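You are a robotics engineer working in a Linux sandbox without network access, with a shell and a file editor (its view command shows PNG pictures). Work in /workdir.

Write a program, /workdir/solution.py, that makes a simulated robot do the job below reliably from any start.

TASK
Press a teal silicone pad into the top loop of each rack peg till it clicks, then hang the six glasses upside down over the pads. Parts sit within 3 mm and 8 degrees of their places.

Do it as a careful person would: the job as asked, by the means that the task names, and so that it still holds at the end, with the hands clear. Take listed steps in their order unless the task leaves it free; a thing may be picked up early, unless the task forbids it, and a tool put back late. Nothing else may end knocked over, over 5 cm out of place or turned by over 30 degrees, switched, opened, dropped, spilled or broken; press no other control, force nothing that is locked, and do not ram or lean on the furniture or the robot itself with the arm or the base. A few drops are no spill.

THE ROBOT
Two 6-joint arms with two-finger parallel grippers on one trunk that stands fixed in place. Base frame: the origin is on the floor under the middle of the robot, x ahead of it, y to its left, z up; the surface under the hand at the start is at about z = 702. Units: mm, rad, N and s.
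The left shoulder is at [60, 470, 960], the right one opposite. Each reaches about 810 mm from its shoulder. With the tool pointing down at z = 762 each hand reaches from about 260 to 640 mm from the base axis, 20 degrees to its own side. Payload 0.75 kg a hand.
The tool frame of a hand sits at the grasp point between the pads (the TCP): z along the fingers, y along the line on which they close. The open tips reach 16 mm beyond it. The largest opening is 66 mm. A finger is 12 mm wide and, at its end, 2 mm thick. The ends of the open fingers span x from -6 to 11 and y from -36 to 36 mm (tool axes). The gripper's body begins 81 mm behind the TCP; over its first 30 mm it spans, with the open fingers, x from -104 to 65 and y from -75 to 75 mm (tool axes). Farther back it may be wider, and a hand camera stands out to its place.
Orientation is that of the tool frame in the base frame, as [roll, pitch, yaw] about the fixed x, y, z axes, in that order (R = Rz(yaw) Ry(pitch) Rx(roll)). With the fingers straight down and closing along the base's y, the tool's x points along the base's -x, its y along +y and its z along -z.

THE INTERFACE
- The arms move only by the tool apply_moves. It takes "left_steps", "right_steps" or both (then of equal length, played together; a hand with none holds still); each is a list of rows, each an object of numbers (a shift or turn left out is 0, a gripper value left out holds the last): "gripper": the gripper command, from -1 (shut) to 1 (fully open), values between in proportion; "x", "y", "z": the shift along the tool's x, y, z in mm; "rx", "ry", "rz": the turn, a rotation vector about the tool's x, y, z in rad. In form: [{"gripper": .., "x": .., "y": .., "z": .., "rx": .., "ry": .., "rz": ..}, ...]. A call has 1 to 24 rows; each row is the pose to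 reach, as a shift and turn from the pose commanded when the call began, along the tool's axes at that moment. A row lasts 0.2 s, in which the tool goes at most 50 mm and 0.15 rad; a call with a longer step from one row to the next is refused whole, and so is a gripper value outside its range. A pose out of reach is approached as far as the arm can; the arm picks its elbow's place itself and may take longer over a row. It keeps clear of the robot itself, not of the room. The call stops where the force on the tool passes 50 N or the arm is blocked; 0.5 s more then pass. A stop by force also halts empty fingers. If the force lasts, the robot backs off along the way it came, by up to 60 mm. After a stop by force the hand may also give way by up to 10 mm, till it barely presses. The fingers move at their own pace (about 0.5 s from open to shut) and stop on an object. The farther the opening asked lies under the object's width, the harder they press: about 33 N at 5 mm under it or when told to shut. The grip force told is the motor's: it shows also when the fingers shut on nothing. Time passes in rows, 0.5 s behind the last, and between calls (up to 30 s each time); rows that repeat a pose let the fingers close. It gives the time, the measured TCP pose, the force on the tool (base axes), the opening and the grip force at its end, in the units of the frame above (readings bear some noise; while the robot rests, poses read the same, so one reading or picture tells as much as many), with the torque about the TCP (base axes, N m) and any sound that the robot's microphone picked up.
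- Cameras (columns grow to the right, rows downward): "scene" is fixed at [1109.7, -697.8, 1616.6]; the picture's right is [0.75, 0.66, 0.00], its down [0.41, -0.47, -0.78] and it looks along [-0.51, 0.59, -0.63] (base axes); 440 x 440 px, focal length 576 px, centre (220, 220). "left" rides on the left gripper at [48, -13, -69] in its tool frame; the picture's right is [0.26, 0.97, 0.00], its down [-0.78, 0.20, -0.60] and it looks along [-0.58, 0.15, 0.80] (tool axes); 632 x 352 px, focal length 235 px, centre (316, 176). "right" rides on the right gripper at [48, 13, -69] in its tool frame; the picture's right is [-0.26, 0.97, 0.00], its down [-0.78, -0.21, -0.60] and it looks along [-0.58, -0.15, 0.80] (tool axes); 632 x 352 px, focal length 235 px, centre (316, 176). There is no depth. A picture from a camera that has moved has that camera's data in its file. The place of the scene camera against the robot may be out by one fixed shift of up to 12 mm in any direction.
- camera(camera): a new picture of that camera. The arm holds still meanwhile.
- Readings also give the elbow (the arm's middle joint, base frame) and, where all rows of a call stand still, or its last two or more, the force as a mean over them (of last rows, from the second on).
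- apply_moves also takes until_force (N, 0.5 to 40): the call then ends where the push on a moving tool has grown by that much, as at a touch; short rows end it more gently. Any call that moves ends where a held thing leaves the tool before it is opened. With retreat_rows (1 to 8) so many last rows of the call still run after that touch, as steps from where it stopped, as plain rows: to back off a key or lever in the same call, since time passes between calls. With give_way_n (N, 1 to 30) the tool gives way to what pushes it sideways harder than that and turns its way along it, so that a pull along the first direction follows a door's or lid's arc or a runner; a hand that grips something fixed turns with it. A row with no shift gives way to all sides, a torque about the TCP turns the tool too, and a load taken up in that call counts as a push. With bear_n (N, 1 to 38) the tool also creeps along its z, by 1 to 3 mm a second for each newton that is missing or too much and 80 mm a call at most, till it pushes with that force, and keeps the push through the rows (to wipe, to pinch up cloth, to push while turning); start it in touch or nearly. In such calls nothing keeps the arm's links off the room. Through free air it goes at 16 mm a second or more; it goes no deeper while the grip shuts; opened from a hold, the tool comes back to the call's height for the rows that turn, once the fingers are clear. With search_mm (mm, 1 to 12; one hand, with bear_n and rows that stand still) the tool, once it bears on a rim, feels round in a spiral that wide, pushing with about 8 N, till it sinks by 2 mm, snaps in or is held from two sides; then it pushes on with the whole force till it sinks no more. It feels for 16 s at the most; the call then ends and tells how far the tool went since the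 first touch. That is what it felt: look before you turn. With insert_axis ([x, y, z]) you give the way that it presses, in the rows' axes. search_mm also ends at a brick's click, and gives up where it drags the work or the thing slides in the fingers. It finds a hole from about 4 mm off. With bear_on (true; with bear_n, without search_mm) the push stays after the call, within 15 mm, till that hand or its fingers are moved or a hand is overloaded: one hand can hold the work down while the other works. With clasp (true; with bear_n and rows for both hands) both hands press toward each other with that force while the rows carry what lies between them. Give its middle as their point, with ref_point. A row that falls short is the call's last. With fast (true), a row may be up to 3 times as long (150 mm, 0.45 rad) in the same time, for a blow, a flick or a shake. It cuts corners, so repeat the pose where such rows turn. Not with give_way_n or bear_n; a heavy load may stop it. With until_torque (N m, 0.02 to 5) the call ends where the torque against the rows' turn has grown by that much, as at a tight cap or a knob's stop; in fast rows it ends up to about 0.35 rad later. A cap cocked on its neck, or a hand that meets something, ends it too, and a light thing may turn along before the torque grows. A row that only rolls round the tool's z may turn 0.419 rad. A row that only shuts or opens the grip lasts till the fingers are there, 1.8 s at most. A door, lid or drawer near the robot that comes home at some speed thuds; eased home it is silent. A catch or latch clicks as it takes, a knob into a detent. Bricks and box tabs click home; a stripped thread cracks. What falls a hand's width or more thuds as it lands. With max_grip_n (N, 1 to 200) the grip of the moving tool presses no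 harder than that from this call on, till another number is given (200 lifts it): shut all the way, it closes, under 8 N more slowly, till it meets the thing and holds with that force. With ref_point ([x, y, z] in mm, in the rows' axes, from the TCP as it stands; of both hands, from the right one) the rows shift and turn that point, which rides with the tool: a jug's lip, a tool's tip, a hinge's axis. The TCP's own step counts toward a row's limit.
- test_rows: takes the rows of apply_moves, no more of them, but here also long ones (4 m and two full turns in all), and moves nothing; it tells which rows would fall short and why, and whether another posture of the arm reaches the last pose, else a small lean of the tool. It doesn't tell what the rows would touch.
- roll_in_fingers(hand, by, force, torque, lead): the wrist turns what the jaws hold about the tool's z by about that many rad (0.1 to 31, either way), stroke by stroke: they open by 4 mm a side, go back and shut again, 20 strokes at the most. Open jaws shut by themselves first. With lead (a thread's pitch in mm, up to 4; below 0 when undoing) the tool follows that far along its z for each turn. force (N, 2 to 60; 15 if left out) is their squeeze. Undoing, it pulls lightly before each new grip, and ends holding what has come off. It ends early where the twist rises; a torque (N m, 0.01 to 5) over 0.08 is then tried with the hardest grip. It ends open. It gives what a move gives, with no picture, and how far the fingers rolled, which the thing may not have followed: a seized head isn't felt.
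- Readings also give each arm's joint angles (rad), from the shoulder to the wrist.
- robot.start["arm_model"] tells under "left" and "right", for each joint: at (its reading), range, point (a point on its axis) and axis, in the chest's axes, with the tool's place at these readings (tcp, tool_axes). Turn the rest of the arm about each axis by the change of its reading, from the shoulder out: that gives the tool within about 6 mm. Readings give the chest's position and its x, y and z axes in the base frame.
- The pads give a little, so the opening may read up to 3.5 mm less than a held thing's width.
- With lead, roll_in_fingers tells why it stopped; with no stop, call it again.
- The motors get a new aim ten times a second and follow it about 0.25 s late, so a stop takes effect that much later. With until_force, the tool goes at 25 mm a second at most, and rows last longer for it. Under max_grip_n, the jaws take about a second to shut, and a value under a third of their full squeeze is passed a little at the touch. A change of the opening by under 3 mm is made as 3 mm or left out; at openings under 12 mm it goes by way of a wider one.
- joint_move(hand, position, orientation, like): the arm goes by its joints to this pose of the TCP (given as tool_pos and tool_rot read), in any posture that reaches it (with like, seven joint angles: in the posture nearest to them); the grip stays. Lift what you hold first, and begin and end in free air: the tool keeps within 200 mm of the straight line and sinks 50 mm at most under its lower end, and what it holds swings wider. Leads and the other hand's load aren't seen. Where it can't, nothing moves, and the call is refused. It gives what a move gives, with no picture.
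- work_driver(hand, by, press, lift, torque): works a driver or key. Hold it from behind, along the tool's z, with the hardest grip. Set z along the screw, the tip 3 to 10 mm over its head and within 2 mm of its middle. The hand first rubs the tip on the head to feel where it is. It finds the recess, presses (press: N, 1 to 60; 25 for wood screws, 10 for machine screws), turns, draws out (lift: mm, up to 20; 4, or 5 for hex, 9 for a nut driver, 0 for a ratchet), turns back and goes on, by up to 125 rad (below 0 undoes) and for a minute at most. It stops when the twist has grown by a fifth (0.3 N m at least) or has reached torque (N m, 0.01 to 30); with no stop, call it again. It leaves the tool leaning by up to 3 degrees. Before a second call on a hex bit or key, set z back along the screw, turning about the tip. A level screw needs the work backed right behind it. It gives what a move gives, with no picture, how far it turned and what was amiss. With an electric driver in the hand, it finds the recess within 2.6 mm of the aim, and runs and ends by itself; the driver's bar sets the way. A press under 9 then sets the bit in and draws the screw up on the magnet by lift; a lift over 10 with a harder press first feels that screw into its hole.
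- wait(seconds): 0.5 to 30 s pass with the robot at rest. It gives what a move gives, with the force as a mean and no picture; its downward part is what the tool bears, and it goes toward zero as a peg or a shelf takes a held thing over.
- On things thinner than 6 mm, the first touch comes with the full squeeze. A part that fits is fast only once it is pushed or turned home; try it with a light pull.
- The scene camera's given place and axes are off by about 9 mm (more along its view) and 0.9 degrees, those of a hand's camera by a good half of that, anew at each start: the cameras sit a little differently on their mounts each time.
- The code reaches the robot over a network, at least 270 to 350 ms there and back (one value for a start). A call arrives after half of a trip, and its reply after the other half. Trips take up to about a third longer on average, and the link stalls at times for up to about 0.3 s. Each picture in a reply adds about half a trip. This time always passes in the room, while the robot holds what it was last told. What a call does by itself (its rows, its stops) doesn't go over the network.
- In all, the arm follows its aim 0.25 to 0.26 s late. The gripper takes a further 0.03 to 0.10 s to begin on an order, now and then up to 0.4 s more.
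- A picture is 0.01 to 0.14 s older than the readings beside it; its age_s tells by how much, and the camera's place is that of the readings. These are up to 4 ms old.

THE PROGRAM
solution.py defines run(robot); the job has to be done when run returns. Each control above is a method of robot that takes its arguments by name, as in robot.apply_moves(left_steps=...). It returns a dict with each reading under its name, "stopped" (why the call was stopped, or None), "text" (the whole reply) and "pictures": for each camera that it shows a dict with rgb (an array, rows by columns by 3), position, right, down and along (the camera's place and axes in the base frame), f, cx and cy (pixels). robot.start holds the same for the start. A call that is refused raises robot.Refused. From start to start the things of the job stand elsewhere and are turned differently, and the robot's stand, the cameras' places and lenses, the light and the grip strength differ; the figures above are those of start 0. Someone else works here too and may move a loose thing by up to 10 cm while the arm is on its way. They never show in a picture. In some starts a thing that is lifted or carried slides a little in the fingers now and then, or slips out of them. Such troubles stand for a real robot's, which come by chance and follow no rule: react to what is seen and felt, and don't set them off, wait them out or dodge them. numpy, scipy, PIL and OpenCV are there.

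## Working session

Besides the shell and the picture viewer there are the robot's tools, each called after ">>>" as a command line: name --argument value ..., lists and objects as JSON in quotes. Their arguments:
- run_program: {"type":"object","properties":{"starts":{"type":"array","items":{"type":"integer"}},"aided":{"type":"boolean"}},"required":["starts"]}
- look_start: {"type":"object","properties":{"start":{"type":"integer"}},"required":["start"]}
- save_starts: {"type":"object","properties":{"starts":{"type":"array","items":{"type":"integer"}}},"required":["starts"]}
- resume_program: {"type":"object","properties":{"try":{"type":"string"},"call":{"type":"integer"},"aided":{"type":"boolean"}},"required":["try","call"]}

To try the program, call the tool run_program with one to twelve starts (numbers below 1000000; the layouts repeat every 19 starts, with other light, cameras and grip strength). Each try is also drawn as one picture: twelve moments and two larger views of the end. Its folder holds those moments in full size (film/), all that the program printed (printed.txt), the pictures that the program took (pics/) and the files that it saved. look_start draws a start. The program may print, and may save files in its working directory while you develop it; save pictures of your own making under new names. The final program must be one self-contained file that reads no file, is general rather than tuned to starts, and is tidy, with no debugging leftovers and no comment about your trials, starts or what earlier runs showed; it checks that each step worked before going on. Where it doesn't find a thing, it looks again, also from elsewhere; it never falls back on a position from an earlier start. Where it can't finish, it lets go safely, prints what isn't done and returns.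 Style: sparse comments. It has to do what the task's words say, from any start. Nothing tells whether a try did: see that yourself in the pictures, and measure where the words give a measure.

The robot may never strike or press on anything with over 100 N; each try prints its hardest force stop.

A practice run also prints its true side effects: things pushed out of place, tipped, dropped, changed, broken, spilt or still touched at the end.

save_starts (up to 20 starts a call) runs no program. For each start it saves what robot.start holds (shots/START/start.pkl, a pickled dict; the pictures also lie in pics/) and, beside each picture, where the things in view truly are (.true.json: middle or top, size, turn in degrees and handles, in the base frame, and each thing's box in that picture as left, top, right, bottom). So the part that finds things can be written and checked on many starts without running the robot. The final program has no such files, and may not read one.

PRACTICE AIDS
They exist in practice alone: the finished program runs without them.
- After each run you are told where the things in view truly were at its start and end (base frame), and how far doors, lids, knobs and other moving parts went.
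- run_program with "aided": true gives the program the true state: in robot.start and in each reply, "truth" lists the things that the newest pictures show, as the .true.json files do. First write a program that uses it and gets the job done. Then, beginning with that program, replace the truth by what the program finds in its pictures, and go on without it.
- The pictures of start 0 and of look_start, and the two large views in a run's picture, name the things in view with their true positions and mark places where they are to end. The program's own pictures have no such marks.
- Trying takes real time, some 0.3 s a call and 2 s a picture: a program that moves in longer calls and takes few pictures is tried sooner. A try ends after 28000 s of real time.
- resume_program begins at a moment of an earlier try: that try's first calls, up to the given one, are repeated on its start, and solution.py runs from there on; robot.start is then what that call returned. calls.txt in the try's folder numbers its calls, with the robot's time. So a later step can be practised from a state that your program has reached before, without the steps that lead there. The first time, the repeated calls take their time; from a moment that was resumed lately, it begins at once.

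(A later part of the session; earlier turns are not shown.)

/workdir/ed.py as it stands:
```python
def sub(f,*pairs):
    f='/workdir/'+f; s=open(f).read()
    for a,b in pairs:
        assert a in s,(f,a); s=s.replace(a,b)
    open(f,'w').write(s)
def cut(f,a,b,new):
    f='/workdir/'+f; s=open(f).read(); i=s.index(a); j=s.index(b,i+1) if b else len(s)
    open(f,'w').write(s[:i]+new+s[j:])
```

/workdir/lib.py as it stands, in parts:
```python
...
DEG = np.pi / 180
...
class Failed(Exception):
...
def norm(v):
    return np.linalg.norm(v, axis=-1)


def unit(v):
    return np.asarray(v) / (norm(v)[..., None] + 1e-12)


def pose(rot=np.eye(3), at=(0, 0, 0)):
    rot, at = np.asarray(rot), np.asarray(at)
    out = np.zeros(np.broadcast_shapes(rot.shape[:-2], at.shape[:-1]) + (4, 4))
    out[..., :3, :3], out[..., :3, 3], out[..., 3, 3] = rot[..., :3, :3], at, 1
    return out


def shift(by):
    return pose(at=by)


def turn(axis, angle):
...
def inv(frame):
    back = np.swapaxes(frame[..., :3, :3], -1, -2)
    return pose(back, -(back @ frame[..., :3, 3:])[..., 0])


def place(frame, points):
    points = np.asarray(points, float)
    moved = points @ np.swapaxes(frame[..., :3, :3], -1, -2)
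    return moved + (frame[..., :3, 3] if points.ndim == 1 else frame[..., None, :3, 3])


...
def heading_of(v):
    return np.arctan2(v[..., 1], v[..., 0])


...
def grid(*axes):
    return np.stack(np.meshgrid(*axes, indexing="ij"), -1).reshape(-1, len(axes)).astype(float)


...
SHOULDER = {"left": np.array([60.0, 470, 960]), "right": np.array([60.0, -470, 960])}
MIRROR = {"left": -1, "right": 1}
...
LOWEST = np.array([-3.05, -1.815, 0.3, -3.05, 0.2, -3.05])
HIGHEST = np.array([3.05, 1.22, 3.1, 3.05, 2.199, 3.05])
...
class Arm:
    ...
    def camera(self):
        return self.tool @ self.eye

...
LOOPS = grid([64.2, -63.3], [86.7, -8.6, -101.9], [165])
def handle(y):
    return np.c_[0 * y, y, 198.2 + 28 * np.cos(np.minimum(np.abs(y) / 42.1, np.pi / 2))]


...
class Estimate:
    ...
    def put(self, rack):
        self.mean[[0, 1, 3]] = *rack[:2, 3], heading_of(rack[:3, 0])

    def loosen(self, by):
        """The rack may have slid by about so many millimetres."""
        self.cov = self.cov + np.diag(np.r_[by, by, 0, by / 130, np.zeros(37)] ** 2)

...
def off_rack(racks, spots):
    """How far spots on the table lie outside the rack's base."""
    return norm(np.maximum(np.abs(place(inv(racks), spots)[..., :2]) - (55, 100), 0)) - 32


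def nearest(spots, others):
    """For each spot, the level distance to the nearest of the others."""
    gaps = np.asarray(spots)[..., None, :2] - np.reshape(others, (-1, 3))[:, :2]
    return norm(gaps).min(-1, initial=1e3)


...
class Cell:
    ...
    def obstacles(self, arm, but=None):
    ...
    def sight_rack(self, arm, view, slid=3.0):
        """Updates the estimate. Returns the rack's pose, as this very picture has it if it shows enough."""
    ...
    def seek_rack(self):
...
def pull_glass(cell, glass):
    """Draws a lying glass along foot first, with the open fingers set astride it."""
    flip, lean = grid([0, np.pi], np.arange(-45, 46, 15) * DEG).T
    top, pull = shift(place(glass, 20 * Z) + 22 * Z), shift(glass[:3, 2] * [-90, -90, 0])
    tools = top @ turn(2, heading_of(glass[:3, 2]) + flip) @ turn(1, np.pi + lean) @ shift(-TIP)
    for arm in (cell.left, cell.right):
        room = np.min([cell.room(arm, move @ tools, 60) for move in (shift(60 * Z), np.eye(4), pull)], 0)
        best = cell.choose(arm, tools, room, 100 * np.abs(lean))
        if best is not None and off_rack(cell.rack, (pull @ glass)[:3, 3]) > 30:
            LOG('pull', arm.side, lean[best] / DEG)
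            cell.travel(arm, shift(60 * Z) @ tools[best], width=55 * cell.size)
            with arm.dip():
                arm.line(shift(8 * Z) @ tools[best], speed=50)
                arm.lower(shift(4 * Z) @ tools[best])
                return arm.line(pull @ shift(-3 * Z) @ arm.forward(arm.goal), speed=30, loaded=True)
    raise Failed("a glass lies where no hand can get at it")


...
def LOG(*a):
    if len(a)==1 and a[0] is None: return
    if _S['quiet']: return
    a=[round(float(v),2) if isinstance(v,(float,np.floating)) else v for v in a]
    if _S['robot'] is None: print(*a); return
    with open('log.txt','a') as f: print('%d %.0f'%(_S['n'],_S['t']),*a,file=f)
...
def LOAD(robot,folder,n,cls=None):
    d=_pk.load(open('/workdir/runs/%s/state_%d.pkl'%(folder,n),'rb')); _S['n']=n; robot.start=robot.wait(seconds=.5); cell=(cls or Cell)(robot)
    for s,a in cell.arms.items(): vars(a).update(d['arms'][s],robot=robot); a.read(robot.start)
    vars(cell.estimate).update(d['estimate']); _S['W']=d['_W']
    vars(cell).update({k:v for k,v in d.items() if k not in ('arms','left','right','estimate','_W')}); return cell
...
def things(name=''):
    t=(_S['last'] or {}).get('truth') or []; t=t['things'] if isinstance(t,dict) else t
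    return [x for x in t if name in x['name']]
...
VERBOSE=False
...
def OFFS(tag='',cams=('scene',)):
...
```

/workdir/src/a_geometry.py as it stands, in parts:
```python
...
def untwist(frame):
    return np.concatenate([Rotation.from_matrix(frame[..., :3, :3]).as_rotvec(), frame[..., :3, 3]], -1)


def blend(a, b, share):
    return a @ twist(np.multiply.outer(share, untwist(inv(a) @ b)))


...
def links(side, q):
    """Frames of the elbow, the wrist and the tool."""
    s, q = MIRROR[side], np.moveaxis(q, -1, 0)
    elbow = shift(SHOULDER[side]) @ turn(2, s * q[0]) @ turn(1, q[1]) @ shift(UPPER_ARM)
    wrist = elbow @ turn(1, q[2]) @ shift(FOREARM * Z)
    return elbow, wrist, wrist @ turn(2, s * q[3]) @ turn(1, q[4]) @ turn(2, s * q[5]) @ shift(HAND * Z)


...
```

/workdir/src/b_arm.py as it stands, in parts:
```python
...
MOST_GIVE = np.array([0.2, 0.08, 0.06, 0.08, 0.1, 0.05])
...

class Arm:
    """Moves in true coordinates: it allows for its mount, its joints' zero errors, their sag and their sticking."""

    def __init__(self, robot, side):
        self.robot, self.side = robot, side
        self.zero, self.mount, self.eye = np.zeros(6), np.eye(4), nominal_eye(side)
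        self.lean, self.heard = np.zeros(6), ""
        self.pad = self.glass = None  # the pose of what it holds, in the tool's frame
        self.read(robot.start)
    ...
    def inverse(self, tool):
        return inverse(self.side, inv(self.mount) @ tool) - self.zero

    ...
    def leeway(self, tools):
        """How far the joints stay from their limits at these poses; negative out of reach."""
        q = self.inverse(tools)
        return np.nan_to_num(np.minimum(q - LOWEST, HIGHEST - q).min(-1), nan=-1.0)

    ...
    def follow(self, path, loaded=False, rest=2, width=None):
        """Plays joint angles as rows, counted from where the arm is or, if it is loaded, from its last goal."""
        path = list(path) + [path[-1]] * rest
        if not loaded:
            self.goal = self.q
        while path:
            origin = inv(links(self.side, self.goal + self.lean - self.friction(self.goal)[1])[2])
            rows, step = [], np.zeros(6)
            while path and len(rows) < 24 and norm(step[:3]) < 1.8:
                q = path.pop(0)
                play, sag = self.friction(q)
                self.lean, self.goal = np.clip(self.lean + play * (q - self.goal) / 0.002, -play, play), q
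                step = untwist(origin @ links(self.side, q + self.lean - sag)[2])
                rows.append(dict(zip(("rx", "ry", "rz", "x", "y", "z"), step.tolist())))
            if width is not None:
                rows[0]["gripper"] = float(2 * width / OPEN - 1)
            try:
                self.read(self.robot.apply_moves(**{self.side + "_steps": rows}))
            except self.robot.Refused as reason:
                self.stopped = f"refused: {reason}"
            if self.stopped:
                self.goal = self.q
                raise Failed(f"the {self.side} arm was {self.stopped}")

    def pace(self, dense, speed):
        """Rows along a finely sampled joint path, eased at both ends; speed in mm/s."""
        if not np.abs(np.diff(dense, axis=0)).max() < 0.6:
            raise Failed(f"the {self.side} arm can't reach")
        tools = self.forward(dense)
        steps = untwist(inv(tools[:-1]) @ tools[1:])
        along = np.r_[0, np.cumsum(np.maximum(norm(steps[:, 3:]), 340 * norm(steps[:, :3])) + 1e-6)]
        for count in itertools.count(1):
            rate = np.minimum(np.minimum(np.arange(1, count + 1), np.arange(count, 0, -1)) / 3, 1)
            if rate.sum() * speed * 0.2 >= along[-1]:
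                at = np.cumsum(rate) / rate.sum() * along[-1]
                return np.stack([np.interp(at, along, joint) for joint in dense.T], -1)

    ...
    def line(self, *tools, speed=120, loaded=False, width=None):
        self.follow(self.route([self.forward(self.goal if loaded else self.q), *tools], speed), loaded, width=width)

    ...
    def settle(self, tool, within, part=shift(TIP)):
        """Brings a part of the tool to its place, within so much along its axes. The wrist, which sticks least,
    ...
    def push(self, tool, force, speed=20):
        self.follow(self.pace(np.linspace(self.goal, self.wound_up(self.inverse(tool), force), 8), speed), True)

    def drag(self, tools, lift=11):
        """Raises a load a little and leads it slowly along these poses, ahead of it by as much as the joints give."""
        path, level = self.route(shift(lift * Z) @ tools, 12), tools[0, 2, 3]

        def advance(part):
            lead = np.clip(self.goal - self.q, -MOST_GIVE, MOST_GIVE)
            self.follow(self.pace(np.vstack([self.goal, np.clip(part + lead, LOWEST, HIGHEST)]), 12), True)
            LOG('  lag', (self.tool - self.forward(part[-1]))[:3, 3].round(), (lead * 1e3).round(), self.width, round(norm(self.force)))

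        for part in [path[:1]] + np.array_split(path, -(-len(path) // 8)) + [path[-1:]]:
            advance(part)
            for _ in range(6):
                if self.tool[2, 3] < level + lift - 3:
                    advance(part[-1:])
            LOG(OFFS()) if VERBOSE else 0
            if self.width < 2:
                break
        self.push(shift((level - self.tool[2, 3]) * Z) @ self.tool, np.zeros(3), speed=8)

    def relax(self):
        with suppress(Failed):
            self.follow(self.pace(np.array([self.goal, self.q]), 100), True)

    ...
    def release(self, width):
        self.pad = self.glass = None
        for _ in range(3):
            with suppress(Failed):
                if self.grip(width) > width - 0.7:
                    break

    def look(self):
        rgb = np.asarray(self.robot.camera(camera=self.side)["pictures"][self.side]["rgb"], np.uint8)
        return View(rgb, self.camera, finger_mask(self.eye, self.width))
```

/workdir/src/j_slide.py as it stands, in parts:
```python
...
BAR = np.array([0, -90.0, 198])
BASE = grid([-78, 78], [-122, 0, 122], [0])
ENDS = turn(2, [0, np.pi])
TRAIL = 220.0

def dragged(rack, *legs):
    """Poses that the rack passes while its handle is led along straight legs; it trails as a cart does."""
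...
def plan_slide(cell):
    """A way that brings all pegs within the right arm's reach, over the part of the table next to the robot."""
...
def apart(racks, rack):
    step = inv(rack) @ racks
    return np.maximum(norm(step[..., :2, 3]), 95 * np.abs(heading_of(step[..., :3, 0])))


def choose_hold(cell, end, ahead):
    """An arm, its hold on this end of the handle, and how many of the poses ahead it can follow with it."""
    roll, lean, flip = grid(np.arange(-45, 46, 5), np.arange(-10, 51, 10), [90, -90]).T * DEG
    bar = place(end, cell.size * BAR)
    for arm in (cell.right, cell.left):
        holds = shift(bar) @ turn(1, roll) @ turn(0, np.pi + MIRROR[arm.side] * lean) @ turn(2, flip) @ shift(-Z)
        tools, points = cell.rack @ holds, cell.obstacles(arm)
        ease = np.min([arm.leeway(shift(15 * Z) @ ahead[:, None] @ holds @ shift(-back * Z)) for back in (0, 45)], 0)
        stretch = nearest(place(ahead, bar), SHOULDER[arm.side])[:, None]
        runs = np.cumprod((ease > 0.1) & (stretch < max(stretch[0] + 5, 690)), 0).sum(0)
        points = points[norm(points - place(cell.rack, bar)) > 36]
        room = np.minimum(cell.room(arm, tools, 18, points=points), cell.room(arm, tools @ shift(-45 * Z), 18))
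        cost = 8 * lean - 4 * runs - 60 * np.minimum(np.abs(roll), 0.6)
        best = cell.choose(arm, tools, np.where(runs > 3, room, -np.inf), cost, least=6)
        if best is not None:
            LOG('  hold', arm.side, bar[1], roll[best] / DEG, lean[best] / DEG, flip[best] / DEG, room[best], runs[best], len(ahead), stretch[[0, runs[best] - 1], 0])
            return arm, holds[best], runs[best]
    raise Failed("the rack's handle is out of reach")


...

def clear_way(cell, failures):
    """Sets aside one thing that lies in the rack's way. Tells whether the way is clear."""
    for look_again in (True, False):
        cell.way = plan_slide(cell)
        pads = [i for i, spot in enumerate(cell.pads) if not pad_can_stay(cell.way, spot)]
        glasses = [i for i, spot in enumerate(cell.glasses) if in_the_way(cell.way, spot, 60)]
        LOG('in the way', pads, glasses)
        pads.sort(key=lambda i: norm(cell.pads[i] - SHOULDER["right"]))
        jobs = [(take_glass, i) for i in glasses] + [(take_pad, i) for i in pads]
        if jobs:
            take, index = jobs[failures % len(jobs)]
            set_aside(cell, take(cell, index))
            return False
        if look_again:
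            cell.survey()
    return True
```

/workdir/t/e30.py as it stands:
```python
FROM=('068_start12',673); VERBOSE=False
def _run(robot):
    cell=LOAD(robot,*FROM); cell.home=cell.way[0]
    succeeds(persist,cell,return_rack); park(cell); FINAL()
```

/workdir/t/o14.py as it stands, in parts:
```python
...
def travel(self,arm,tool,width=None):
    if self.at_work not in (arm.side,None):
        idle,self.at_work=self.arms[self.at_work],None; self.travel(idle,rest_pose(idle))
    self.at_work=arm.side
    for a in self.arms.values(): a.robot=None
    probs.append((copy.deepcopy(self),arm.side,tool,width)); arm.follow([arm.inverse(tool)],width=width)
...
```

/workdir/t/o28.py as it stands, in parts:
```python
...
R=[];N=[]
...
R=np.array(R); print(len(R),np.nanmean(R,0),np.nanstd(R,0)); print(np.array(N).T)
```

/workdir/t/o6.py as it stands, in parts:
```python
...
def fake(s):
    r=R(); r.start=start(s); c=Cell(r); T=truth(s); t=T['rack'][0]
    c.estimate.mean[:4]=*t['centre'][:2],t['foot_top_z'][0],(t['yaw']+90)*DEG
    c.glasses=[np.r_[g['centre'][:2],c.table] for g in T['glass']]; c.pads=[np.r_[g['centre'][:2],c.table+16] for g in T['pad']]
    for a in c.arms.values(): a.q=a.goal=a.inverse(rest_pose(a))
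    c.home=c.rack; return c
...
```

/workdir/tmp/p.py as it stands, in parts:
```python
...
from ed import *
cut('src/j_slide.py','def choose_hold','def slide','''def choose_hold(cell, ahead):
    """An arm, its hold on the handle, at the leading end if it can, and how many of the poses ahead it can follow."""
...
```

```bash
cd /workdir && python - <<'E'
from ed import *
cut('src/b_arm.py','    def drag','    def relax','''    def drag(self, tools, speed):
        """Leads a load along these poses, keeping ahead of it by as much as the soft joints give."""
        path = self.inverse(tools) + np.clip(self.goal - self.q, -MOST_GIVE, MOST_GIVE)
        self.follow(self.pace(np.vstack([self.goal, np.clip(path, LOWEST, HIGHEST)]), speed), True)
        LOG('  lag', (self.tool - tools[-1])[:3, 3].round(), ((self.goal - self.q) * 1e3).round(), self.width, round(norm(self.force))) if VERBOSE else 0

    def heave(self, tool):
        """Moves a load that the shoulder can hold but hardly raise; rather than that, the hand goes farther out."""
        outward = shift(unit((tool[:3, 3] - SHOULDER[self.side]) * [1, 1, 0]))
        for _ in range(5):
            tools = [np.linalg.matrix_power(outward, mm) @ tool for mm in range(25)]
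            self.drag(np.array([next((t for t in tools if self.inverse(t)[1] > self.q[1]), tools[-1])]), 12)
            if self.tool[2, 3] > tool[2, 3] - 3:
                break

''')
cut('src/j_slide.py','def choose_hold','def clear_way','''def choose_hold(cell, arm, end, ahead):
    """A hold on this end of the handle, and how many of the poses ahead the arm can follow with it. For a full rack
    the hand leans to the side, which brings a finger under the handle."""
    roll, lean, flip = grid(np.arange(-45, 46, 5), np.arange(-10, 51, 10), [90, -90]).T * DEG
    bar, points = place(end, cell.size * BAR), cell.obstacles(arm)
    holds = shift(bar) @ turn(1, roll) @ turn(0, np.pi + MIRROR[arm.side] * lean) @ turn(2, flip) @ shift(-Z)
    tools, points = cell.rack @ holds, points[norm(points - place(cell.rack, bar)) > 36]
    ease = np.min([arm.leeway(shift(15 * Z) @ ahead[:, None] @ holds @ shift(-back * Z)) for back in (0, 45)], 0)
    stretch = nearest(place(ahead, bar), SHOULDER[arm.side])[:, None]
    runs = np.cumprod((ease > 0.1) & (stretch < max(stretch[0] + 5, LOADED_REACH)), 0).sum(0)
    room = np.minimum(cell.room(arm, tools, 20, points=points), cell.room(arm, tools @ shift(-45 * Z), 20))
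    cost = 8 * lean - 8 * runs + (-60 * np.minimum(np.abs(roll), 0.6) if cell.hung else 15 * np.abs(roll))
    best = cell.choose(arm, tools, np.where(runs > 1, room, -np.inf), cost, least=6)
    if best is None:
        raise Failed("the rack's handle is out of reach")
    LOG('  hold', arm.side, bar[1], roll[best] / DEG, lean[best] / DEG, flip[best] / DEG, room[best], runs[best], len(ahead), stretch[[0, runs[best] - 1], 0])
    return holds[best], runs[best]


@contextmanager
def holding(cell, arm, end, ahead):
    """Holds an end of the handle meanwhile. Gives the tool's poses for those of the rack, as far as the arm gets."""
    hold, count = choose_hold(cell, arm, end, ahead)
    cell.travel(arm, cell.rack @ hold @ shift(-45 * Z), width=20)
    grip = cell.sight_rack(arm, arm.look()) @ hold
    try:
        for back in (22, 0):
            arm.line(grip @ shift(-back * Z), speed=40)
            arm.settle(grip @ shift(-back * Z), (3, 1.2, 2))
        if not 2 < arm.grip(0) < 12:
            raise Failed("the rack's handle wasn't gripped")
        yield ahead[:count] @ hold
    finally:
        cell.estimate.put(arm.tool @ inv(hold))
        cell.estimate.loosen(10)
        arm.relax()
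        arm.release(20)
        arm.line(arm.tool @ shift(-45 * Z), speed=60)


def draw_near(cell):
    ahead = cell.way[min(np.argmin(apart(cell.way, cell.rack)), len(cell.way) - 2):]
    with holding(cell, cell.right, NEAR, ahead) as tools:
        for part in np.array_split(tools, -(-len(tools) // 3)) + [tools[-1:]] * 2:
            cell.right.drag(part, 45)


def led_to(rack, end, spot):
    """Poses that the rack passes while this end of its handle goes straight to a spot."""
    return dragged(rack @ end, (spot[None], 3 + int(nearest(place(rack @ end, BAR), spot) / 12)))[0] @ end


def next_haul(cell):
    """The arm, the end and the poses that come next on the way home: the right arm takes the far end as far as it
    can, the left one takes it on, and the near end is swung after it. Each arm moves away from its shoulder."""
    rack, left, right = cell.rack, SHOULDER["left"], SHOULDER["right"]
    near, far = (place(cell.home @ end, BAR) - 15 * X for end in (NEAR, FAR))
    swing = led_to(rack, NEAR, near)
    if apart(cell.home, swing[-1]) < 32:
        return cell.right, NEAR, swing
    if nearest(place(rack @ FAR, BAR), right) > LOADED_REACH - 35:
        return cell.left, FAR, led_to(rack, FAR, far)
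    aside = max(nearest(far, right) - LOADED_REACH - 10, 0) * unit((left - far) * [1, 1, 0])
    return cell.right, FAR, led_to(rack, FAR, far + aside)


def haul_home(cell):
    """The leading end is raised, since a rack that scrapes along on all its feet judders, and its glasses wander."""
    arm, end, ahead = next_haul(cell)
    with holding(cell, arm, end, ahead) as tools:
        tools = tools @ inv(tools[0]) @ arm.tool
        try:
            arm.push(tools[0], (4 + 1.6 * len(cell.hung)) * Z, speed=10)
            for tool in [*tools, tools[-1]]:
                arm.heave(shift(11 * Z) @ tool)
                LOG(OFFS((arm.tool - tool)[:3, 3].round())) if VERBOSE else 0
        finally:
            raised = (arm.tool - tools[0])[2, 3]
            down = -Z - (arm.tool @ inv(tools[0]) @ ahead[0] @ end)[:3, 1]
            arm.push(shift(raised * down) @ arm.tool, np.zeros(3), speed=8)
            LOG('  down', raised, (arm.tool - tools[0])[2, 3], (arm.tool - tools[-1])[:2, 3])


def slide(cell, goal, near_enough, move):
    for allowed in near_enough + np.array([0, 0, 0, 0, 4, 8]):
        cell.seek_rack()
        LOG('slide: off', apart(goal, cell.rack), cell.rack[:2, 3], heading_of(cell.rack[:3, 0]) / DEG)
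        LOG(OFFS()) if cell.hung else 0
        if apart(goal, cell.rack) < allowed:
            return True
        move(cell)
    raise Failed("the rack doesn't slide to its place")


def bring_rack(cell, failures):
    return slide(cell, cell.way[-1], 15 + 8 * failures, draw_near)


def return_rack(cell, failures):
    return cell.way is None or slide(cell, cell.home, 36 + 2 * failures, haul_home)


''')
sub('src/j_slide.py',("ENDS = turn(2, [0, np.pi])\nTRAIL = 220.0","NEAR, FAR = turn(2, [0, np.pi])\nTRAIL = 220.0\nLOADED_REACH = 690.0"))
E
cat > t/o30.py <<'E'
import sys; sys.path.insert(0,'/workdir'); sys.path.insert(0,'/workdir/t')
from o14 import *
Cell.seek_rack=lambda s:None; Cell.sight_rack=lambda s,*a:s.rack; Arm.look=lambda s:None
Arm.grip=lambda s,w:(setattr(s,'width',max(w,6)),s.width)[1]; Arm.wound_up=lambda s,q,f:q
ch=lib.choose_hold
def rel(c): return '[%d,%d]'%(norm((inv(c.way[0])@c.rack)[:2,3]),heading_of((inv(c.way[0])@c.rack)[:3,0])/DEG)
def choose(c,arm,end,ahead):
    hold,count=ch(c,arm,end,ahead); sw.append(ahead[:count]); d=nearest((ahead@hold)[[0,count-1],:3,3],SHOULDER[arm.side])
    out.append('%s%s%d/%d(%d,%d)%d>%d'%(arm.side[0],'NF'[int(hold[1,3]>0)],count,len(ahead),np.arctan2(hold[0,2],-hold[2,2])/DEG*1.001,np.arcsin(hold[1,2])/DEG*1.001,*d)); return hold,count
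lib.choose_hold=choose
for s in range(19):
    c=fake(s); c.pads=[]; c.way=plan_slide(c); out=[]; c.glasses=[]; sw=[]
    for f in (bring_rack,return_rack):
        try: f(c,0)
        except Failed as e: out.append(str(e))
        c.padded=set(range(6)); c.hung={p:0 for p in range(6)}
    print(s,*out,rel(c),'sweep',off_rack(c.way,place(np.vstack(sw),BASE).reshape(-1,3)).min(0).max().round())
E
python build.py && timeout 550 python t/o30.py
```

```text
0 rN16/16(35,0)655>324 rN30/30(35,-10)324>643 [26,7] sweep 29.0
1 rN16/16(5,0)577>364 rN20/20(35,-10)365>564 [14,-3] sweep 8.0
2 rN16/16(45,10)714>324 rF24/37(35,20)473>682 lF13/13(35,10)465>484 rN8/11(35,20)645>685 rN2/5(35,20)678>684 [14,-20] sweep 77.0
3 rN16/16(5,0)585>364 rN22/22(35,-10)365>572 [9,-8] sweep 8.0
4 rN16/16(35,0)664>364 rN27/27(35,-10)365>652 [8,-11] sweep 17.0
5 rN16/16(40,0)682>324 rN32/32(35,-10)324>671 [18,2] sweep 16.0
6 rN16/16(45,20)729>324 rN33/36(35,0)324>683 rN2/6(35,10)679>687 the rack's handle is out of reach [51,3] sweep 26.0
7 rN16/16(20,0)618>364 rN24/24(35,-10)365>605 [9,-9] sweep 10.0
8 rN16/16(0,0)559>365 rN20/20(35,-10)365>545 [11,-7] sweep 6.0
9 rN16/16(0,0)539>325 rN20/20(35,-10)325>525 [15,-3] sweep 4.0
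10 rN16/16(45,0)676>324 rN32/32(35,-10)324>665 [27,8] sweep 29.0
11 rN16/16(15,0)612>324 rN26/26(35,-10)324>599 [19,2] sweep 23.0
12 rN16/16(40,0)676>324 rN31/31(35,-10)324>664 [18,1] sweep 15.0
13 rN16/16(45,10)695>324 rF23/35(35,20)476>681 lF12/12(35,10)493>519 rN10/10(35,20)637>685 [11,-13] sweep 70.0
14 rN16/16(35,0)662>324 rN30/30(35,-10)324>650 [25,6] sweep 29.0
15 rN16/16(35,0)667>324 rN30/30(35,-10)324>654 [16,0] sweep 13.0
16 rN16/16(25,0)644>344 rN27/27(35,-10)344>632 [15,0] sweep 14.0
17 rN16/16(30,0)655>324 rN30/30(35,-10)324>643 [18,2] sweep 18.0
18 rN16/16(15,0)605>324 rN25/25(35,-10)324>592 [20,2] sweep 24.0
```

```bash
cd /workdir && python - <<'E'
from ed import *
sub('src/j_slide.py',("""    swing = led_to(rack, NEAR, near)
    if apart(cell.home, swing[-1]) < 32:
        return cell.right, NEAR, swing
""","""    swing = led_to(rack, NEAR, near)
    if nearest(place(rack @ FAR, BAR), far) < 45 and apart(cell.home, swing[-1]) < 32:
        return cell.right, NEAR, swing
"""))
E
python build.py && timeout 550 python t/o30.py;  sed -i 's/VERBOSE=False/VERBOSE=True/' t/e30.py && sed -i 's/succeeds(persist,cell,return_rack)/succeeds(return_rack,cell,0)/' t/e30.py && python build.py t/e30.py
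```

```text
0 rN16/16(35,0)655>324 rF21/28(35,20)488>683 the right arm can't reach [123,-24] sweep 45.0
1 rN16/16(5,0)577>364 rF13/14(-35,30)543>673 the right arm can't reach [76,-37] sweep 22.0
2 rN16/16(45,10)714>324 rF24/37(35,20)473>682 lF13/13(35,10)465>484 rN8/11(35,20)645>685 rN2/5(35,20)678>684 [14,-20] sweep 77.0
3 rN16/16(5,0)585>364 rF11/12(35,20)544>649 rN15/15(35,-10)482>572 [24,-12] sweep 41.0
4 rN16/16(35,0)664>364 rF13/19(35,20)544>664 the right arm can't reach [139,-51] sweep 29.0
5 rN16/16(40,0)682>324 rF22/29(40,20)488>687 the right arm can't reach [133,-32] sweep 52.0
6 rN16/16(45,20)729>324 rF22/35(35,20)489>681 lF14/14(35,10)547>598 rN8/13(35,30)655>689 the rack's handle is out of reach [26,-24] sweep 90.0
7 rN16/16(20,0)618>364 rF12/16(35,20)544>658 the right arm can't reach [109,-48] sweep 11.0
8 rN16/16(0,0)559>365 rF11/11(35,20)544>650 the right arm can't reach [84,-46] sweep 37.0
9 rN16/16(0,0)539>325 rF14/14(-35,20)504>640 the right arm can't reach [74,-40] sweep 31.0
10 rN16/16(45,0)676>324 rF22/31(35,20)484>682 lF10/10(35,10)544>571 rN11/11(35,10)609>664 [9,-12] sweep 56.0
11 rN16/16(15,0)612>324 rF19/22(35,20)490>673 the right arm can't reach [83,-32] sweep 13.0
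12 rN16/16(40,0)676>324 rF20/27(35,20)492>680 lF8/8(35,10)596>621 rN13/13(35,10)591>664 [9,-11] sweep 49.0
13 rN16/16(45,10)695>324 rF23/35(35,20)476>681 lF12/12(35,10)493>519 rN10/10(35,20)637>685 [11,-13] sweep 70.0
14 rN16/16(35,0)662>324 rF21/28(35,20)489>686 the right arm can't reach [127,-25] sweep 49.0
15 rN16/16(35,0)667>324 rF20/26(35,20)494>680 the right arm can't reach [128,-35] sweep 42.0
16 rN16/16(25,0)644>344 rF17/22(35,20)516>679 the right arm can't reach [112,-34] sweep 31.0
17 rN16/16(30,0)655>324 rF21/26(35,20)486>683 the right arm can't reach [110,-33] sweep 34.0
18 rN16/16(15,0)605>324 rF19/21(40,20)490>679 the right arm can't reach [74,-32] sweep 15.0
```

>>> resume_program --try "068_start12" --call 673 --aided true

```text
start 12: the program crashed; ended at 1619 s after 61 calls; force stops 0; side effects: drip tray was pushed out of place; picture: runs/088_start12/film.png
truly, at the start (base frame, mm): embossed glass middle [375.0, 415.0, 748.0], turned -102.0 degrees; embossed glass middle [510.0, 428.0, 748.0], turned -69.0 degrees; embossed glass middle [401.0, 299.0, 748.0], turned 99.0 degrees; embossed glass middle [557.0, 191.0, 748.0], turned 30.0 degrees; embossed glass middle [520.0, 316.0, 748.0], turned -84.0 degrees; embossed glass middle [758.0, 328.0, 748.0], turned -66.0 degrees; silicone pad middle [624.0, -192.0, 704.0], turned -137.0 degrees; silicone pad middle [509.0, -183.0, 704.0], turned 108.0 degrees; silicone pad middle [404.0, -7.0, 704.0], turned 83.0 degrees; silicone pad middle [584.0, -353.0, 704.0], turned 80.0 degrees; silicone pad middle [450.0, -90.0, 704.0], turned -59.0 degrees; silicone pad middle [476.0, -311.0, 704.0], turned -98.0 degrees; glass rack middle [593.0, 11.0, 811.0], turned -78.0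 degrees; drip tray middle [593.0, 11.0, 704.0], turned -78.0 degrees
truly, at the end (base frame, mm): embossed glass middle [513.0, -45.0, 831.0], turned -155.0 degrees; embossed glass middle [544.0, 44.0, 831.0], turned -160.0 degrees; embossed glass middle [391.0, -3.0, 831.0], turned -158.0 degrees; embossed glass middle [423.0, 87.0, 831.0], turned 28.0 degrees; embossed glass middle [482.0, -135.0, 831.0], turned -116.0 degrees; embossed glass middle [362.0, -93.0, 831.0], turned 92.0 degrees; glass rack middle [456.0, -15.0, 811.0], turned -109.0 degrees; drip tray middle [455.0, -16.0, 704.0], turned -109.0 degrees; folded paper middle [634.0, -287.0, 702.0], its own corners [[624.0, -224.0, 709.0], [638.0, -350.0, 696.0], [645.0, -349.0, 696.0], [629.0, -224.0, 709.0]], 100% lying open; folded paper middle [741.0, -219.0, 710.0], its own corners [[704.0, -291.0, 696.0], [772.0, -207.0, 697.0], [729.0, -187.0, 715.0], [700.0, -288.0, 698.0]], 100% lying open
Broke off a step: the right arm can't reach
Traceback (most recent call last):
  File "solution.py", line 2034, in run
    def run(robot): _run(Spy(robot))
                    ~~~~^^^^^^^^^^^^
  File "solution.py", line 2082, in _run
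    succeeds(return_rack,cell,0); park(cell); FINAL()
                                  ~~~~^^^^^^
  File "solution.py", line 1940, in park
    cell.travel(arm, rest_pose(arm))
    ~~~~~~~~~~~^^^^^^^^^^^^^^^^^^^^^
  File "solution.py", line 1010, in travel
    self.travel(idle, rest_pose(idle))
    ~~~~~~~~~~~^^^^^^^^^^^^^^^^^^^^^^^
  File "solution.py", line 1029, in travel
    return arm.follow(arm.pace(path, 200 if arm.glass is None else 150), width=width)
           ~~~~~~~~~~^^^^^^^^^^^^^^^^^^^^^^^^^^^^^^^^^^^^^^^^^^^^^^^^^^^^^^^^^^^^^^^^
  File "solution.py", line 222, in follow
    raise Failed(f"the {self.side} arm was {self.stopped}")
<run_path>.Failed: the right arm was refused: row 3 steps farther than a row can; nothing moved
```

```bash
cd /workdir && ./L 088_start12 | grep -v "by pads\|true glass\|seen" | sed 's/mean \[[^]]*\]//;s/\.0//g;s/\. / /g;s/, /,/g' | cut -c1-150 | head -110
```

```text
/workdir/runs/088_start12
677 1519 slide: off 3145 [3832 -227.56] -30.13
678 1519 OFFS [384,-227,811] -120 0  [[0,-1],[-1,0],[0,-1],[-1,1],[-2,0],[-1,0]] 180
678 1519 hold right 89.97 -35 20 90 10.29 20 27 [487.98 678.21]
685 1538 lag [-1 -7 -5.] [6 -23 -32 -19 -14 3.] 5.8 20
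686 1540 lag [1 0 1.] [8 -23 -28 -19 -15 -1.] 5.9 19
687 1540 OFFS [7 5 12.] [392,-217,817] -121 3  [[1,-2],[0,-2],[1,-2],[-2,-1],[-2,-1],[0,-2]] 177
688 1543 lag [1 -0 -1.] [11 -25 -25 -22 -13 10.] 5.9 16
689 1543 OFFS [1 -0 10.] [391,-214,816] -119 3  [[-1,-2],[0,-1],[-1,-1],[-2,-1],[-2,0],[0,-1]] 177
690 1547 lag [-1 -0 -1.] [8 -27 -27 -21 -18 7.] 5.9 19
691 1547 OFFS [-1 -0 10.] [393,-204,816] -118 3  [[0,-2],[0,-1],[1,-2],[-1,-1],[-2,-1],[0,-2]] 177
692 1550 lag [-1 -2 -1.] [8 -24 -37 -13 -16 2.] 5.9 20
693 1550 OFFS [-1 -2 10.] [397,-196,816] -118 2  [[0,-1],[0,-1],[0,-1],[-1,0],[-2,0],[0,-1]] 178
694 1554 lag [0 1 -0.] [8 -28 -31 -18 -21 2.] 5.9 21
695 1554 OFFS [0 1 11.] [403,-182,817] -118 3  [[0,-2],[0,-2],[0,-2],[-2,-1],[-3,-1],[-1,-2]] 177
696 1557 lag [0 0 -1.] [8 -32 -27 -19 -22 3.] 5.9 22
697 1557 OFFS [0 0 10.] [406,-172,816] -117 3  [[0,-2],[1,-2],[0,-2],[-1,-2],[-1,-1],[0,-3]] 177
698 1560 lag [-1 -0 -2.] [9 -32 -32 -21 -16 5.] 5.9 22
699 1560 OFFS [-1 -0 9.] [409,-163,816] -116 2  [[0,-2],[0,-2],[0,-2],[-2,-1],[-1,-1],[0,-2]] 178
700 1563 lag [1 -2 -1.] [12 -31 -38 -13 -12 -3.] 5.9 23
701 1563 OFFS [1 -2 10.] [414,-153,817] -117 3  [[0,-2],[0,-2],[0,-2],[-1,-1],[-1,-1],[0,-2]] 177
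702 1567 lag [-1 4 3.] [6 -32 -24 -22 -20 8.] 5.9 22
703 1567 OFFS [-1 4 14.] [418,-136,819] -115 4  [[1,-3],[0,-2],[1,-3],[-1,-2],[-1,-2],[0,-2]] 176
704 1570 lag [-1 -1 -3.] [7 -32 -33 -23 -16 8.] 6 24
705 1570 OFFS [-1 -1 8.] [420,-133,816] -115 2  [[0,-2],[0,-2],[0,-3],[-1,-1],[-2,-1],[0,-2]] 178
706 1573 lag [0 -1 -0.] [8 -29 -41 -16 -7 -0.] 6 24
707 1573 OFFS [0 -1 11.] [426,-121,817] -115 3  [[1,-3],[0,-1],[0,-3],[-2,-1],[-1,-2],[0,-2]] 177
708 1576 lag [1 -2 -0.] [10 -33 -34 -19 -19 3.] 6 25
709 1576 OFFS [1 -2 11.] [430,-112,817] -115 3  [[0,-2],[0,-1],[0,-2],[-2,-1],[-2,-1],[0,-2]] 177
710 1580 lag [-2 -1 -1.] [8 -30 -41 -14 -21 -2.] 6 25
711 1580 OFFS [-2 -1 10.] [433,-100,817] -114 3  [[-1,-3],[0,-3],[0,-3],[-2,-2],[-2,-2],[-1,-3]] 177
712 1583 lag [0 4 2.] [5 -37 -26 -16 -20 1.] 6 13
713 1583 OFFS [0 4 13.] [438,-84,818] -113 4  [[1,-3],[1,-2],[1,-3],[-1,-2],[-1,-2],[1,-3]] 176
714 1586 lag [-1 -2 -3.] [7 -33 -40 -19 -13 1.] 6 28
715 1588 lag [1 -1 -2.] [8 -37 -37 -20 -18 2.] 6 26
716 1588 OFFS [1 -1 9.] [441,-80,817] -114 3  [[0,-2],[0,-1],[0,-3],[-1,-1],[-2,-2],[0,-2]] 177
717 1592 lag [-1 1 3.] [5 -33 -36 -18 -20 2.] 6 25
718 1592 OFFS [-1 1 14.] [445,-66,820] -112 4  [[0,-3],[0,-2],[0,-3],[-2,-2],[-2,-2],[-1,-3]] 176
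719 1595 lag [0 -1 -2.] [6 -29 -51 -13 -7 -6.] 6 30
720 1595 OFFS [0 -1 9.] [448,-59,816] -113 3  [[0,-2],[1,-1],[0,-3],[-2,-1],[-1,-1],[1,-2]] 177
721 1598 lag [1 1 3.] [7 -31 -39 -13 -10 -5.] 6 29
722 1598 OFFS [1 1 14.] [454,-45,820] -112 4  [[0,-3],[0,-2],[0,-4],[-1,-2],[-2,-2],[-1,-3]] 176
723 1602 lag [1 -3 -4.] [11 -33 -47 -13 -11 -7.] 6 33
724 1604 lag [-2 3 3.] [6 -38 -27 -16 -22 5.] 6 28
725 1604 OFFS [-2 4 14.] [456,-32,820] -111 4  [[0,-3],[0,-2],[-1,-3],[-2,-2],[-2,-2],[-1,-3]] 176
726 1607 lag [-1 -1 -3.] [4 -31 -53 -11 -12 0.] 6 34
727 1609 lag [0 2 3.] [4 -41 -24 -17 -21 4.] 6.1 32
728 1609 OFFS [0 2 14.] [460,-23,819] -112 4  [[0,-3],[0,-2],[0,-4],[-1,-2],[-2,-1],[0,-2]] 176
729 1612 lag [0 2 1.] [3 -33 -39 -15 -3 -2.] 6.1 14
730 1612 OFFS [1 3 12.] [461,-22,818] -112 4  [[0,-3],[0,-2],[0,-4],[-2,-2],[-2,-1],[0,-2]] 176
  File "solution.py",line 222,in follow
    raise Failed(f"the {self.side} arm was {self.stopped}")
<run_path>.Failed: the right arm was refused: row 3 steps farther than a row can; nothing moved
```

```bash
cd /workdir && grep -n "def blend" -A5 src/a_geometry.py && python - <<'E'
from ed import *
sub('src/b_arm.py',("""            rows, step = [], np.zeros(6)
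            while path and len(rows) < 24 and norm(step[:3]) < 1.8:
""","""            poses = [np.eye(4)]
            while path and len(poses) < 24 and norm(untwist(poses[-1])[:3]) < 1.8:
"""),("""                step = untwist(origin @ links(self.side, q + self.lean - sag)[2])
                rows.append(dict(zip(("rx", "ry", "rz", "x", "y", "z"), step.tolist())))
""","""                last, new = poses[-1], origin @ links(self.side, q + self.lean - sag)[2]
                poses += [new] if stride(last, new) < 49 else [blend(last, new, 0.5), new]
            rows = [dict(zip(("rx", "ry", "rz", "x", "y", "z"), untwist(new).tolist())) for new in poses[1:]]
"""),("""        steps = untwist(inv(tools[:-1]) @ tools[1:])
        along = np.r_[0, np.cumsum(np.maximum(norm(steps[:, 3:]), 340 * norm(steps[:, :3])) + 1e-6)]
""","""        along = np.r_[0, np.cumsum(stride(tools[:-1], tools[1:]) + 1e-6)]
"""),("class Arm:",'''def stride(before, after):
    """The length of a step, or of one that takes as long as its turn."""
    step = untwist(inv(before) @ after)
    return np.maximum(norm(step[..., 3:]), 340 * norm(step[..., :3]))


class Arm:'''))
cut('src/b_arm.py','    def heave','    def relax','''    def outward(self, point):
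        return unit((point - SHOULDER[self.side]) * [1, 1, 0])

    def heave(self, tool):
        """Moves a load that the shoulder can hold but hardly raise; rather than that, the hand goes farther out."""
        tools = shift(np.outer(range(16), self.outward(tool[:3, 3]))) @ tool
        for _ in range(5):
            raising = np.maximum(self.q[1] - self.inverse(tools)[:, 1], 0)
            self.drag(tools[[np.argmin(np.nan_to_num(raising, nan=1))]], 12)
            if self.tool[2, 3] > tool[2, 3] - 3:
                break

''')
sub('src/j_slide.py',("""    ease = np.min([arm.leeway(shift(15 * Z) @ ahead[:, None] @ holds @ shift(-back * Z)) for back in (0, 45)], 0)
""","""    beyond = shift(8 * Z + 18 * arm.outward(place(ahead[-1], bar)) if cell.hung else 0 * Z) @ ahead[:, None] @ holds
    ease = np.minimum(arm.leeway(beyond), arm.leeway(beyond @ shift(-45 * Z)))
"""),("shift(11 * Z) @ tool","shift(8 * Z) @ tool"),("""                LOG(OFFS((arm.tool - tool)[:3, 3].round())) if VERBOSE else 0
""",""))
E
python build.py && timeout 550 python t/o30.py; python build.py t/e30.py
```

```text
71:def blend(a, b, share):
72-    return a @ twist(np.multiply.outer(share, untwist(inv(a) @ b)))
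73-
74-
75-def aim(heading, dip, roll=0.0):
76-    """The tool points along heading, dip below the level; at roll 0 its camera is underneath."""
0 rN16/16(35,0)655>324 rF20/28(40,20)488>673 lF9/9(35,10)589>610 rN11/11(35,10)589>643 [6,-9] sweep 43.0
1 rN16/16(5,0)577>364 rF10/14(35,20)543>640 rN13/13(35,-10)470>565 [9,-6] sweep 10.0
2 rN16/16(45,10)714>324 rF24/37(40,20)473>682 lF13/13(35,10)467>484 rN8/11(35,20)641>684 [15,-20] sweep 77.0
3 rN16/16(5,0)585>364 rF12/12(-35,30)544>660 rN15/15(35,-10)489>572 [16,-12] sweep 46.0
4 rN16/16(35,0)664>364 rF11/19(35,20)544>644 rF2/9(-20,30)652>661 lF7/7(35,10)635>638 rN15/15(35,0)557>652 [13,-15] sweep 44.0
5 rN16/16(40,0)682>324 rF20/29(35,20)488>667 lF10/10(35,10)573>585 rN12/12(35,10)593>670 [7,-13] sweep 48.0
6 rN16/16(45,20)729>324 rF21/35(35,20)489>671 lF15/15(35,10)556>598 rN8/13(35,30)653>688 rN2/7(35,20)683>688 [24,-22] sweep 86.0
7 rN16/16(20,0)618>364 rF12/16(-40,30)544>658 rN16/16(35,-10)487>605 [7,-9] sweep 20.0
8 rN16/16(0,0)559>365 rF11/11(-40,30)544>649 rN14/14(35,-10)478>545 [13,-10] sweep 42.0
9 rN16/16(0,0)539>325 rF14/14(-40,30)504>640 rN13/13(35,-10)469>525 [10,-9] sweep 37.0
10 rN16/16(45,0)676>324 rF21/31(35,20)484>672 lF11/11(35,10)552>571 rN11/11(35,10)606>664 [7,-11] sweep 54.0
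11 rN16/16(15,0)612>324 rF18/22(40,20)490>663 rN12/12(35,-10)500>599 [11,-3] sweep 13.0
12 rN16/16(40,0)676>324 rF19/27(40,20)492>670 lF9/9(35,10)602>621 rN13/13(35,10)589>664 [7,-12] sweep 47.0
13 rN16/16(45,10)695>324 rF22/35(35,20)476>671 lF13/13(35,10)503>519 rN10/10(35,20)634>685 [6,-11] sweep 67.0
14 rN16/16(35,0)662>324 rF19/28(35,20)489>665 lF10/10(35,10)593>611 rN11/11(35,10)594>650 [7,-11] sweep 46.0
15 rN16/16(35,0)667>324 rF18/26(35,20)494>660 lF9/9(35,10)629>641 rN12/12(35,0)578>654 [7,-12] sweep 38.0
16 rN16/16(25,0)644>344 rF15/22(35,20)516>658 lF8/8(35,10)604>606 rN11/11(35,0)565>632 [9,-12] sweep 35.0
17 rN16/16(30,0)655>324 rF19/26(35,20)486>663 lF8/8(35,10)582>582 rN11/11(35,0)570>643 [6,-12] sweep 36.0
18 rN16/16(15,0)605>324 rF17/21(35,20)491>658 rN12/12(35,-10)494>592 [11,-4] sweep 10.0
```

>>> resume_program --try "068_start12" --call 673 --aided true

```text
start 12: the program ran to its end; ended at 1784 s after 108 calls; force stops 0; side effects: none; picture: runs/089_start12/film.png
truly, at the start (base frame, mm): embossed glass middle [375.0, 415.0, 748.0], turned -102.0 degrees; embossed glass middle [510.0, 428.0, 748.0], turned -69.0 degrees; embossed glass middle [401.0, 299.0, 748.0], turned 99.0 degrees; embossed glass middle [557.0, 191.0, 748.0], turned 30.0 degrees; embossed glass middle [520.0, 316.0, 748.0], turned -84.0 degrees; embossed glass middle [758.0, 328.0, 748.0], turned -66.0 degrees; silicone pad middle [624.0, -192.0, 704.0], turned -137.0 degrees; silicone pad middle [509.0, -183.0, 704.0], turned 108.0 degrees; silicone pad middle [404.0, -7.0, 704.0], turned 83.0 degrees; silicone pad middle [584.0, -353.0, 704.0], turned 80.0 degrees; silicone pad middle [450.0, -90.0, 704.0], turned -59.0 degrees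; silicone pad middle [476.0, -311.0, 704.0], turned -98.0 degrees; glass rack middle [593.0, 11.0, 811.0], turned -78.0 degrees; drip tray middle [593.0, 11.0, 704.0], turned -78.0 degrees
truly, at the end (base frame, mm): embossed glass middle [658.0, -20.0, 831.0], turned -134.0 degrees; embossed glass middle [656.0, 75.0, 831.0], turned -139.0 degrees; embossed glass middle [529.0, -23.0, 831.0], turned -138.0 degrees; embossed glass middle [527.0, 73.0, 831.0], turned 47.0 degrees; embossed glass middle [660.0, -116.0, 831.0], turned -97.0 degrees; embossed glass middle [533.0, -118.0, 831.0], turned 112.0 degrees
truly, parts that move: tea box flap turns from 0 (shut) to 160 (open) degrees: 134.4 at the start, 134.4 to 134.4 on the way, 134.4 at the end
```

```bash
cd /workdir && cat > S <<'E'
#!/bin/bash
./L $1 | grep -v "by pads\|true glass\|seen" | sed 's/mean \[[^]]*\]//;s/\.0\b//g;s/\. / /g;s/, /,/g' | cut -c1-150 | head -${2:-80}
E
chmod +x S; ./S 089_start12
```

```text
/workdir/runs/089_start12
677 1519 slide: off 314.05 [383.02 -227.56] -30.13
678 1519 OFFS [384,-227,811] -120 0  [[0,-1],[-1,0],[0,-1],[-1,1],[-2,0],[-1,0]] 180
678 1519 hold right 89.97 -40 20 90 7.55 19 27 [487.98 667.86]
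686 1540 lag [1 -7 -2.] [10 -22 -25 -26 -3 6.] 5.5 17
687 1543 lag [1 -2 -2.] [12 -25 -27 -24 -6 4.] 5.5 17
688 1546 lag [-0 -1 0.] [12 -21 -35 -15 -4 -6.] 5.5 19
689 1548 lag [-0 1 0.] [12 -21 -32 -23 -4 5.] 5.5 19
690 1551 lag [-0 -1 -1.] [13 -21 -35 -24 -3 3.] 5.5 21
691 1554 lag [1 -0 -1.] [14 -26 -30 -29 -7 9.] 5.5 21
692 1556 lag [-1 0 1.] [10 -25 -33 -17 -10 1.] 5.5 21
693 1559 lag [1 -1 -2.] [12 -27 -38 -8 -3 -14.] 5.5 21
694 1562 lag [-0 -1 0.] [13 -26 -36 -15 -9 -6.] 5.6 21
695 1565 lag [-2 2 0.] [8 -26 -35 -16 -11 -3.] 5.6 20
696 1567 lag [-1 0 -1.] [8 -27 -35 -22 -9 -1.] 5.6 24
697 1570 lag [-1 3 5.] [5 -23 -30 -21 -9 3.] 5.6 22
698 1573 lag [-0 -2 -2.] [6 -19 -46 -13 -1 -10.] 5.6 22
699 1576 lag [3 -3 -6.] [12 -33 -35 -16 -12 -8.] 5.6 27
700 1578 lag [-1 3 2.] [9 -33 -26 -24 -12 3.] 5.6 17
701 1581 lag [-0 -2 -1.] [11 -24 -45 -20 1 -3.] 5.6 25
702 1584 lag [-1 2 2.] [6 -26 -38 -12 -4 -7.] 5.6 24
703 1586 lag [-1 -2 -5.] [7 -29 -47 -14 -5 -9.] 5.6 29
704 1588 lag [0 1 0.] [7 -36 -31 -24 -15 2.] 5.6 30
705 1591 lag [1 -1 3.] [10 -27 -41 -20 -4 -4.] 5.6 28
706 1594 lag [1 -3 -3.] [13 -29 -42 -22 -12 -3.] 5.6 33
707 1596 lag [1 2 -1.] [13 -36 -32 -23 -10 1.] 5.6 12
709 1605 down 9.93 -0.21 [5.45 10.43]
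714 1614 slide: off 137.68 [459.72 -32.43] -22.59
715 1614 OFFS [458,-31,811] -112 0  [[-1,-1],[0,0],[0,-2],[-2,0],[-2,0],[0,-2]] 180
715 1614 hold left 89.98 -35 -10 -90 10.29 9 9 [603.71 623.38]
726 1642 lag [-3 -2 -2.] [-2 -31 -25 -20 -1 -2.] 5.5 16
727 1646 lag [-11 -11 3.] [-26 -28 -20 -28 -7 -5.] 5.6 18
728 1649 lag [-1 -3 -1.] [-31 -31 -18 -28 -3 2.] 5.8 12
729 1652 lag [-1 1 -2.] [-33 -33 -22 -20 -7 -8.] 5.8 16
730 1655 lag [1 1 -1.] [-33 -38 -15 -16 -15 -2.] 5.8 24
731 1658 lag [-0 1 -1.] [-30 -34 -24 -23 -8 4.] 5.9 19
732 1660 lag [-3 -2 -1.] [-36 -32 -32 -16 -2 -10.] 5.8 18
733 1663 lag [1 -0 1.] [-36 -36 -22 -20 -11 -2.] 5.9 20
734 1666 lag [0 1 0.] [-35 -35 -22 -20 -15 -4.] 5.9 19
735 1668 lag [0 1 0.] [-33 -34 -22 -22 -19 -1.] 5.8 19
737 1677 down 12.18 0.09 [13.09 5.75]
743 1690 slide: off 71.5 [523.47 23.42] -31.37
744 1690 OFFS [522,26,811] -121 0  [[0,-1],[1,-1],[0,-3],[-1,-1],[-1,-1],[0,-3]] 180
744 1690 hold right -89.98 -35 10 90 9.62 13 13 [589.18 661.47]
752 1712 lag [-2 -0 -2.] [1 -27 -31 -17 6 -8.] 5.8 21
753 1715 lag [-3 1 3.] [-6 -25 -25 -11 -10 -4.] 5.8 13
754 1718 lag [0 -1 4.] [-8 -23 -20 -3 -24 1.] 5.3 8
755 1721 lag [3 -4 3.] [-1 -20 -17 -2 -29 13.] 5.2 13
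756 1724 lag [2 -1 1.] [1 -16 -22 7 -20 3.] 5.2 6
757 1728 lag [2 -2 1.] [9 -14 -19 -4 -21 15.] 5.2 23
758 1731 lag [1 0 3.] [8 -12 -16 1 -24 9.] 5 26
759 1734 lag [1 -1 2.] [9 -10 -15 5 -26 5.] 5 18
760 1738 lag [3 -4 -1.] [17 -11 -16 7 -24 10.] 5.2 14
761 1741 lag [2 -3 -1.] [22 -15 -12 9 -30 11.] 5.2 26
762 1744 lag [1 -2 -1.] [24 -14 -18 15 -24 6.] 5 16
763 1747 lag [0 1 -1.] [25 -15 -19 9 -20 7.] 5 17
764 1750 lag [-1 1 -1.] [21 -15 -23 15 -18 3.] 5 17
765 1752 lag [-1 1 -2.] [19 -15 -29 15 -14 5.] 5 20
767 1760 down 10.43 -2.51 [2.47 -12.42]
773 1772 slide: off 23.32 [593.54 -15.99] 1.26
774 1772 OFFS [594,-12,811] -88 0  [[0,-1],[0,-1],[-1,-4],[-1,0],[-2,-1],[0,-2]] 180
781 1782 FINAL [[-0.1,-1.2],[-0.4,-1],[-0.8,-3.7],[-1.6,-0.1],[-1.9,-0.8],[-0.3,-2.6]] max 3.76 tilts 180
```

```bash
cd /workdir && cat > t/e38.py <<'E'
FROM=('068_start12',673); SPEED=4; LIFT=0; D=[]
_drag=Arm.drag; _heave=Arm.heave
Arm.drag=lambda s,t,v:_drag(s,t,SPEED)
def heave(s,tool):
    _heave(s,shift(LIFT*Z)@tool); s.robot.camera(camera='scene')
    G=np.array([t['centre'] for t in things('emboss')]); R=things('glass rack')
    if len(G)==6 and R:
        g=place(inv(pose(turn(2,(R[0]['yaw']+90)*DEG),R[0]['centre'])),G); k=np.argmin(norm((g[:,None]-LOOPS[None])[...,:2]),1)
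        d=(g-LOOPS[k])[np.argsort(k),1]; D.append([(d[2]+d[5]-d[0]-d[3])/2,(d[1]+d[4]-d[0]-d[3])/2,(d[0]+d[3])/2,R[0]['centre'][2]-811])
Arm.heave=heave
def _run(robot):
    cell=LOAD(robot,*FROM); cell.home=cell.way[0]
    for _ in range(2):
        cell.seek_rack(); haul_home(cell)
    for r in np.array(D).T: LOG('REL',*[p.mean().round(1) for p in np.array_split(r,len(r)//3)])
E
python build.py t/e38.py
```

```text
(no output)
```

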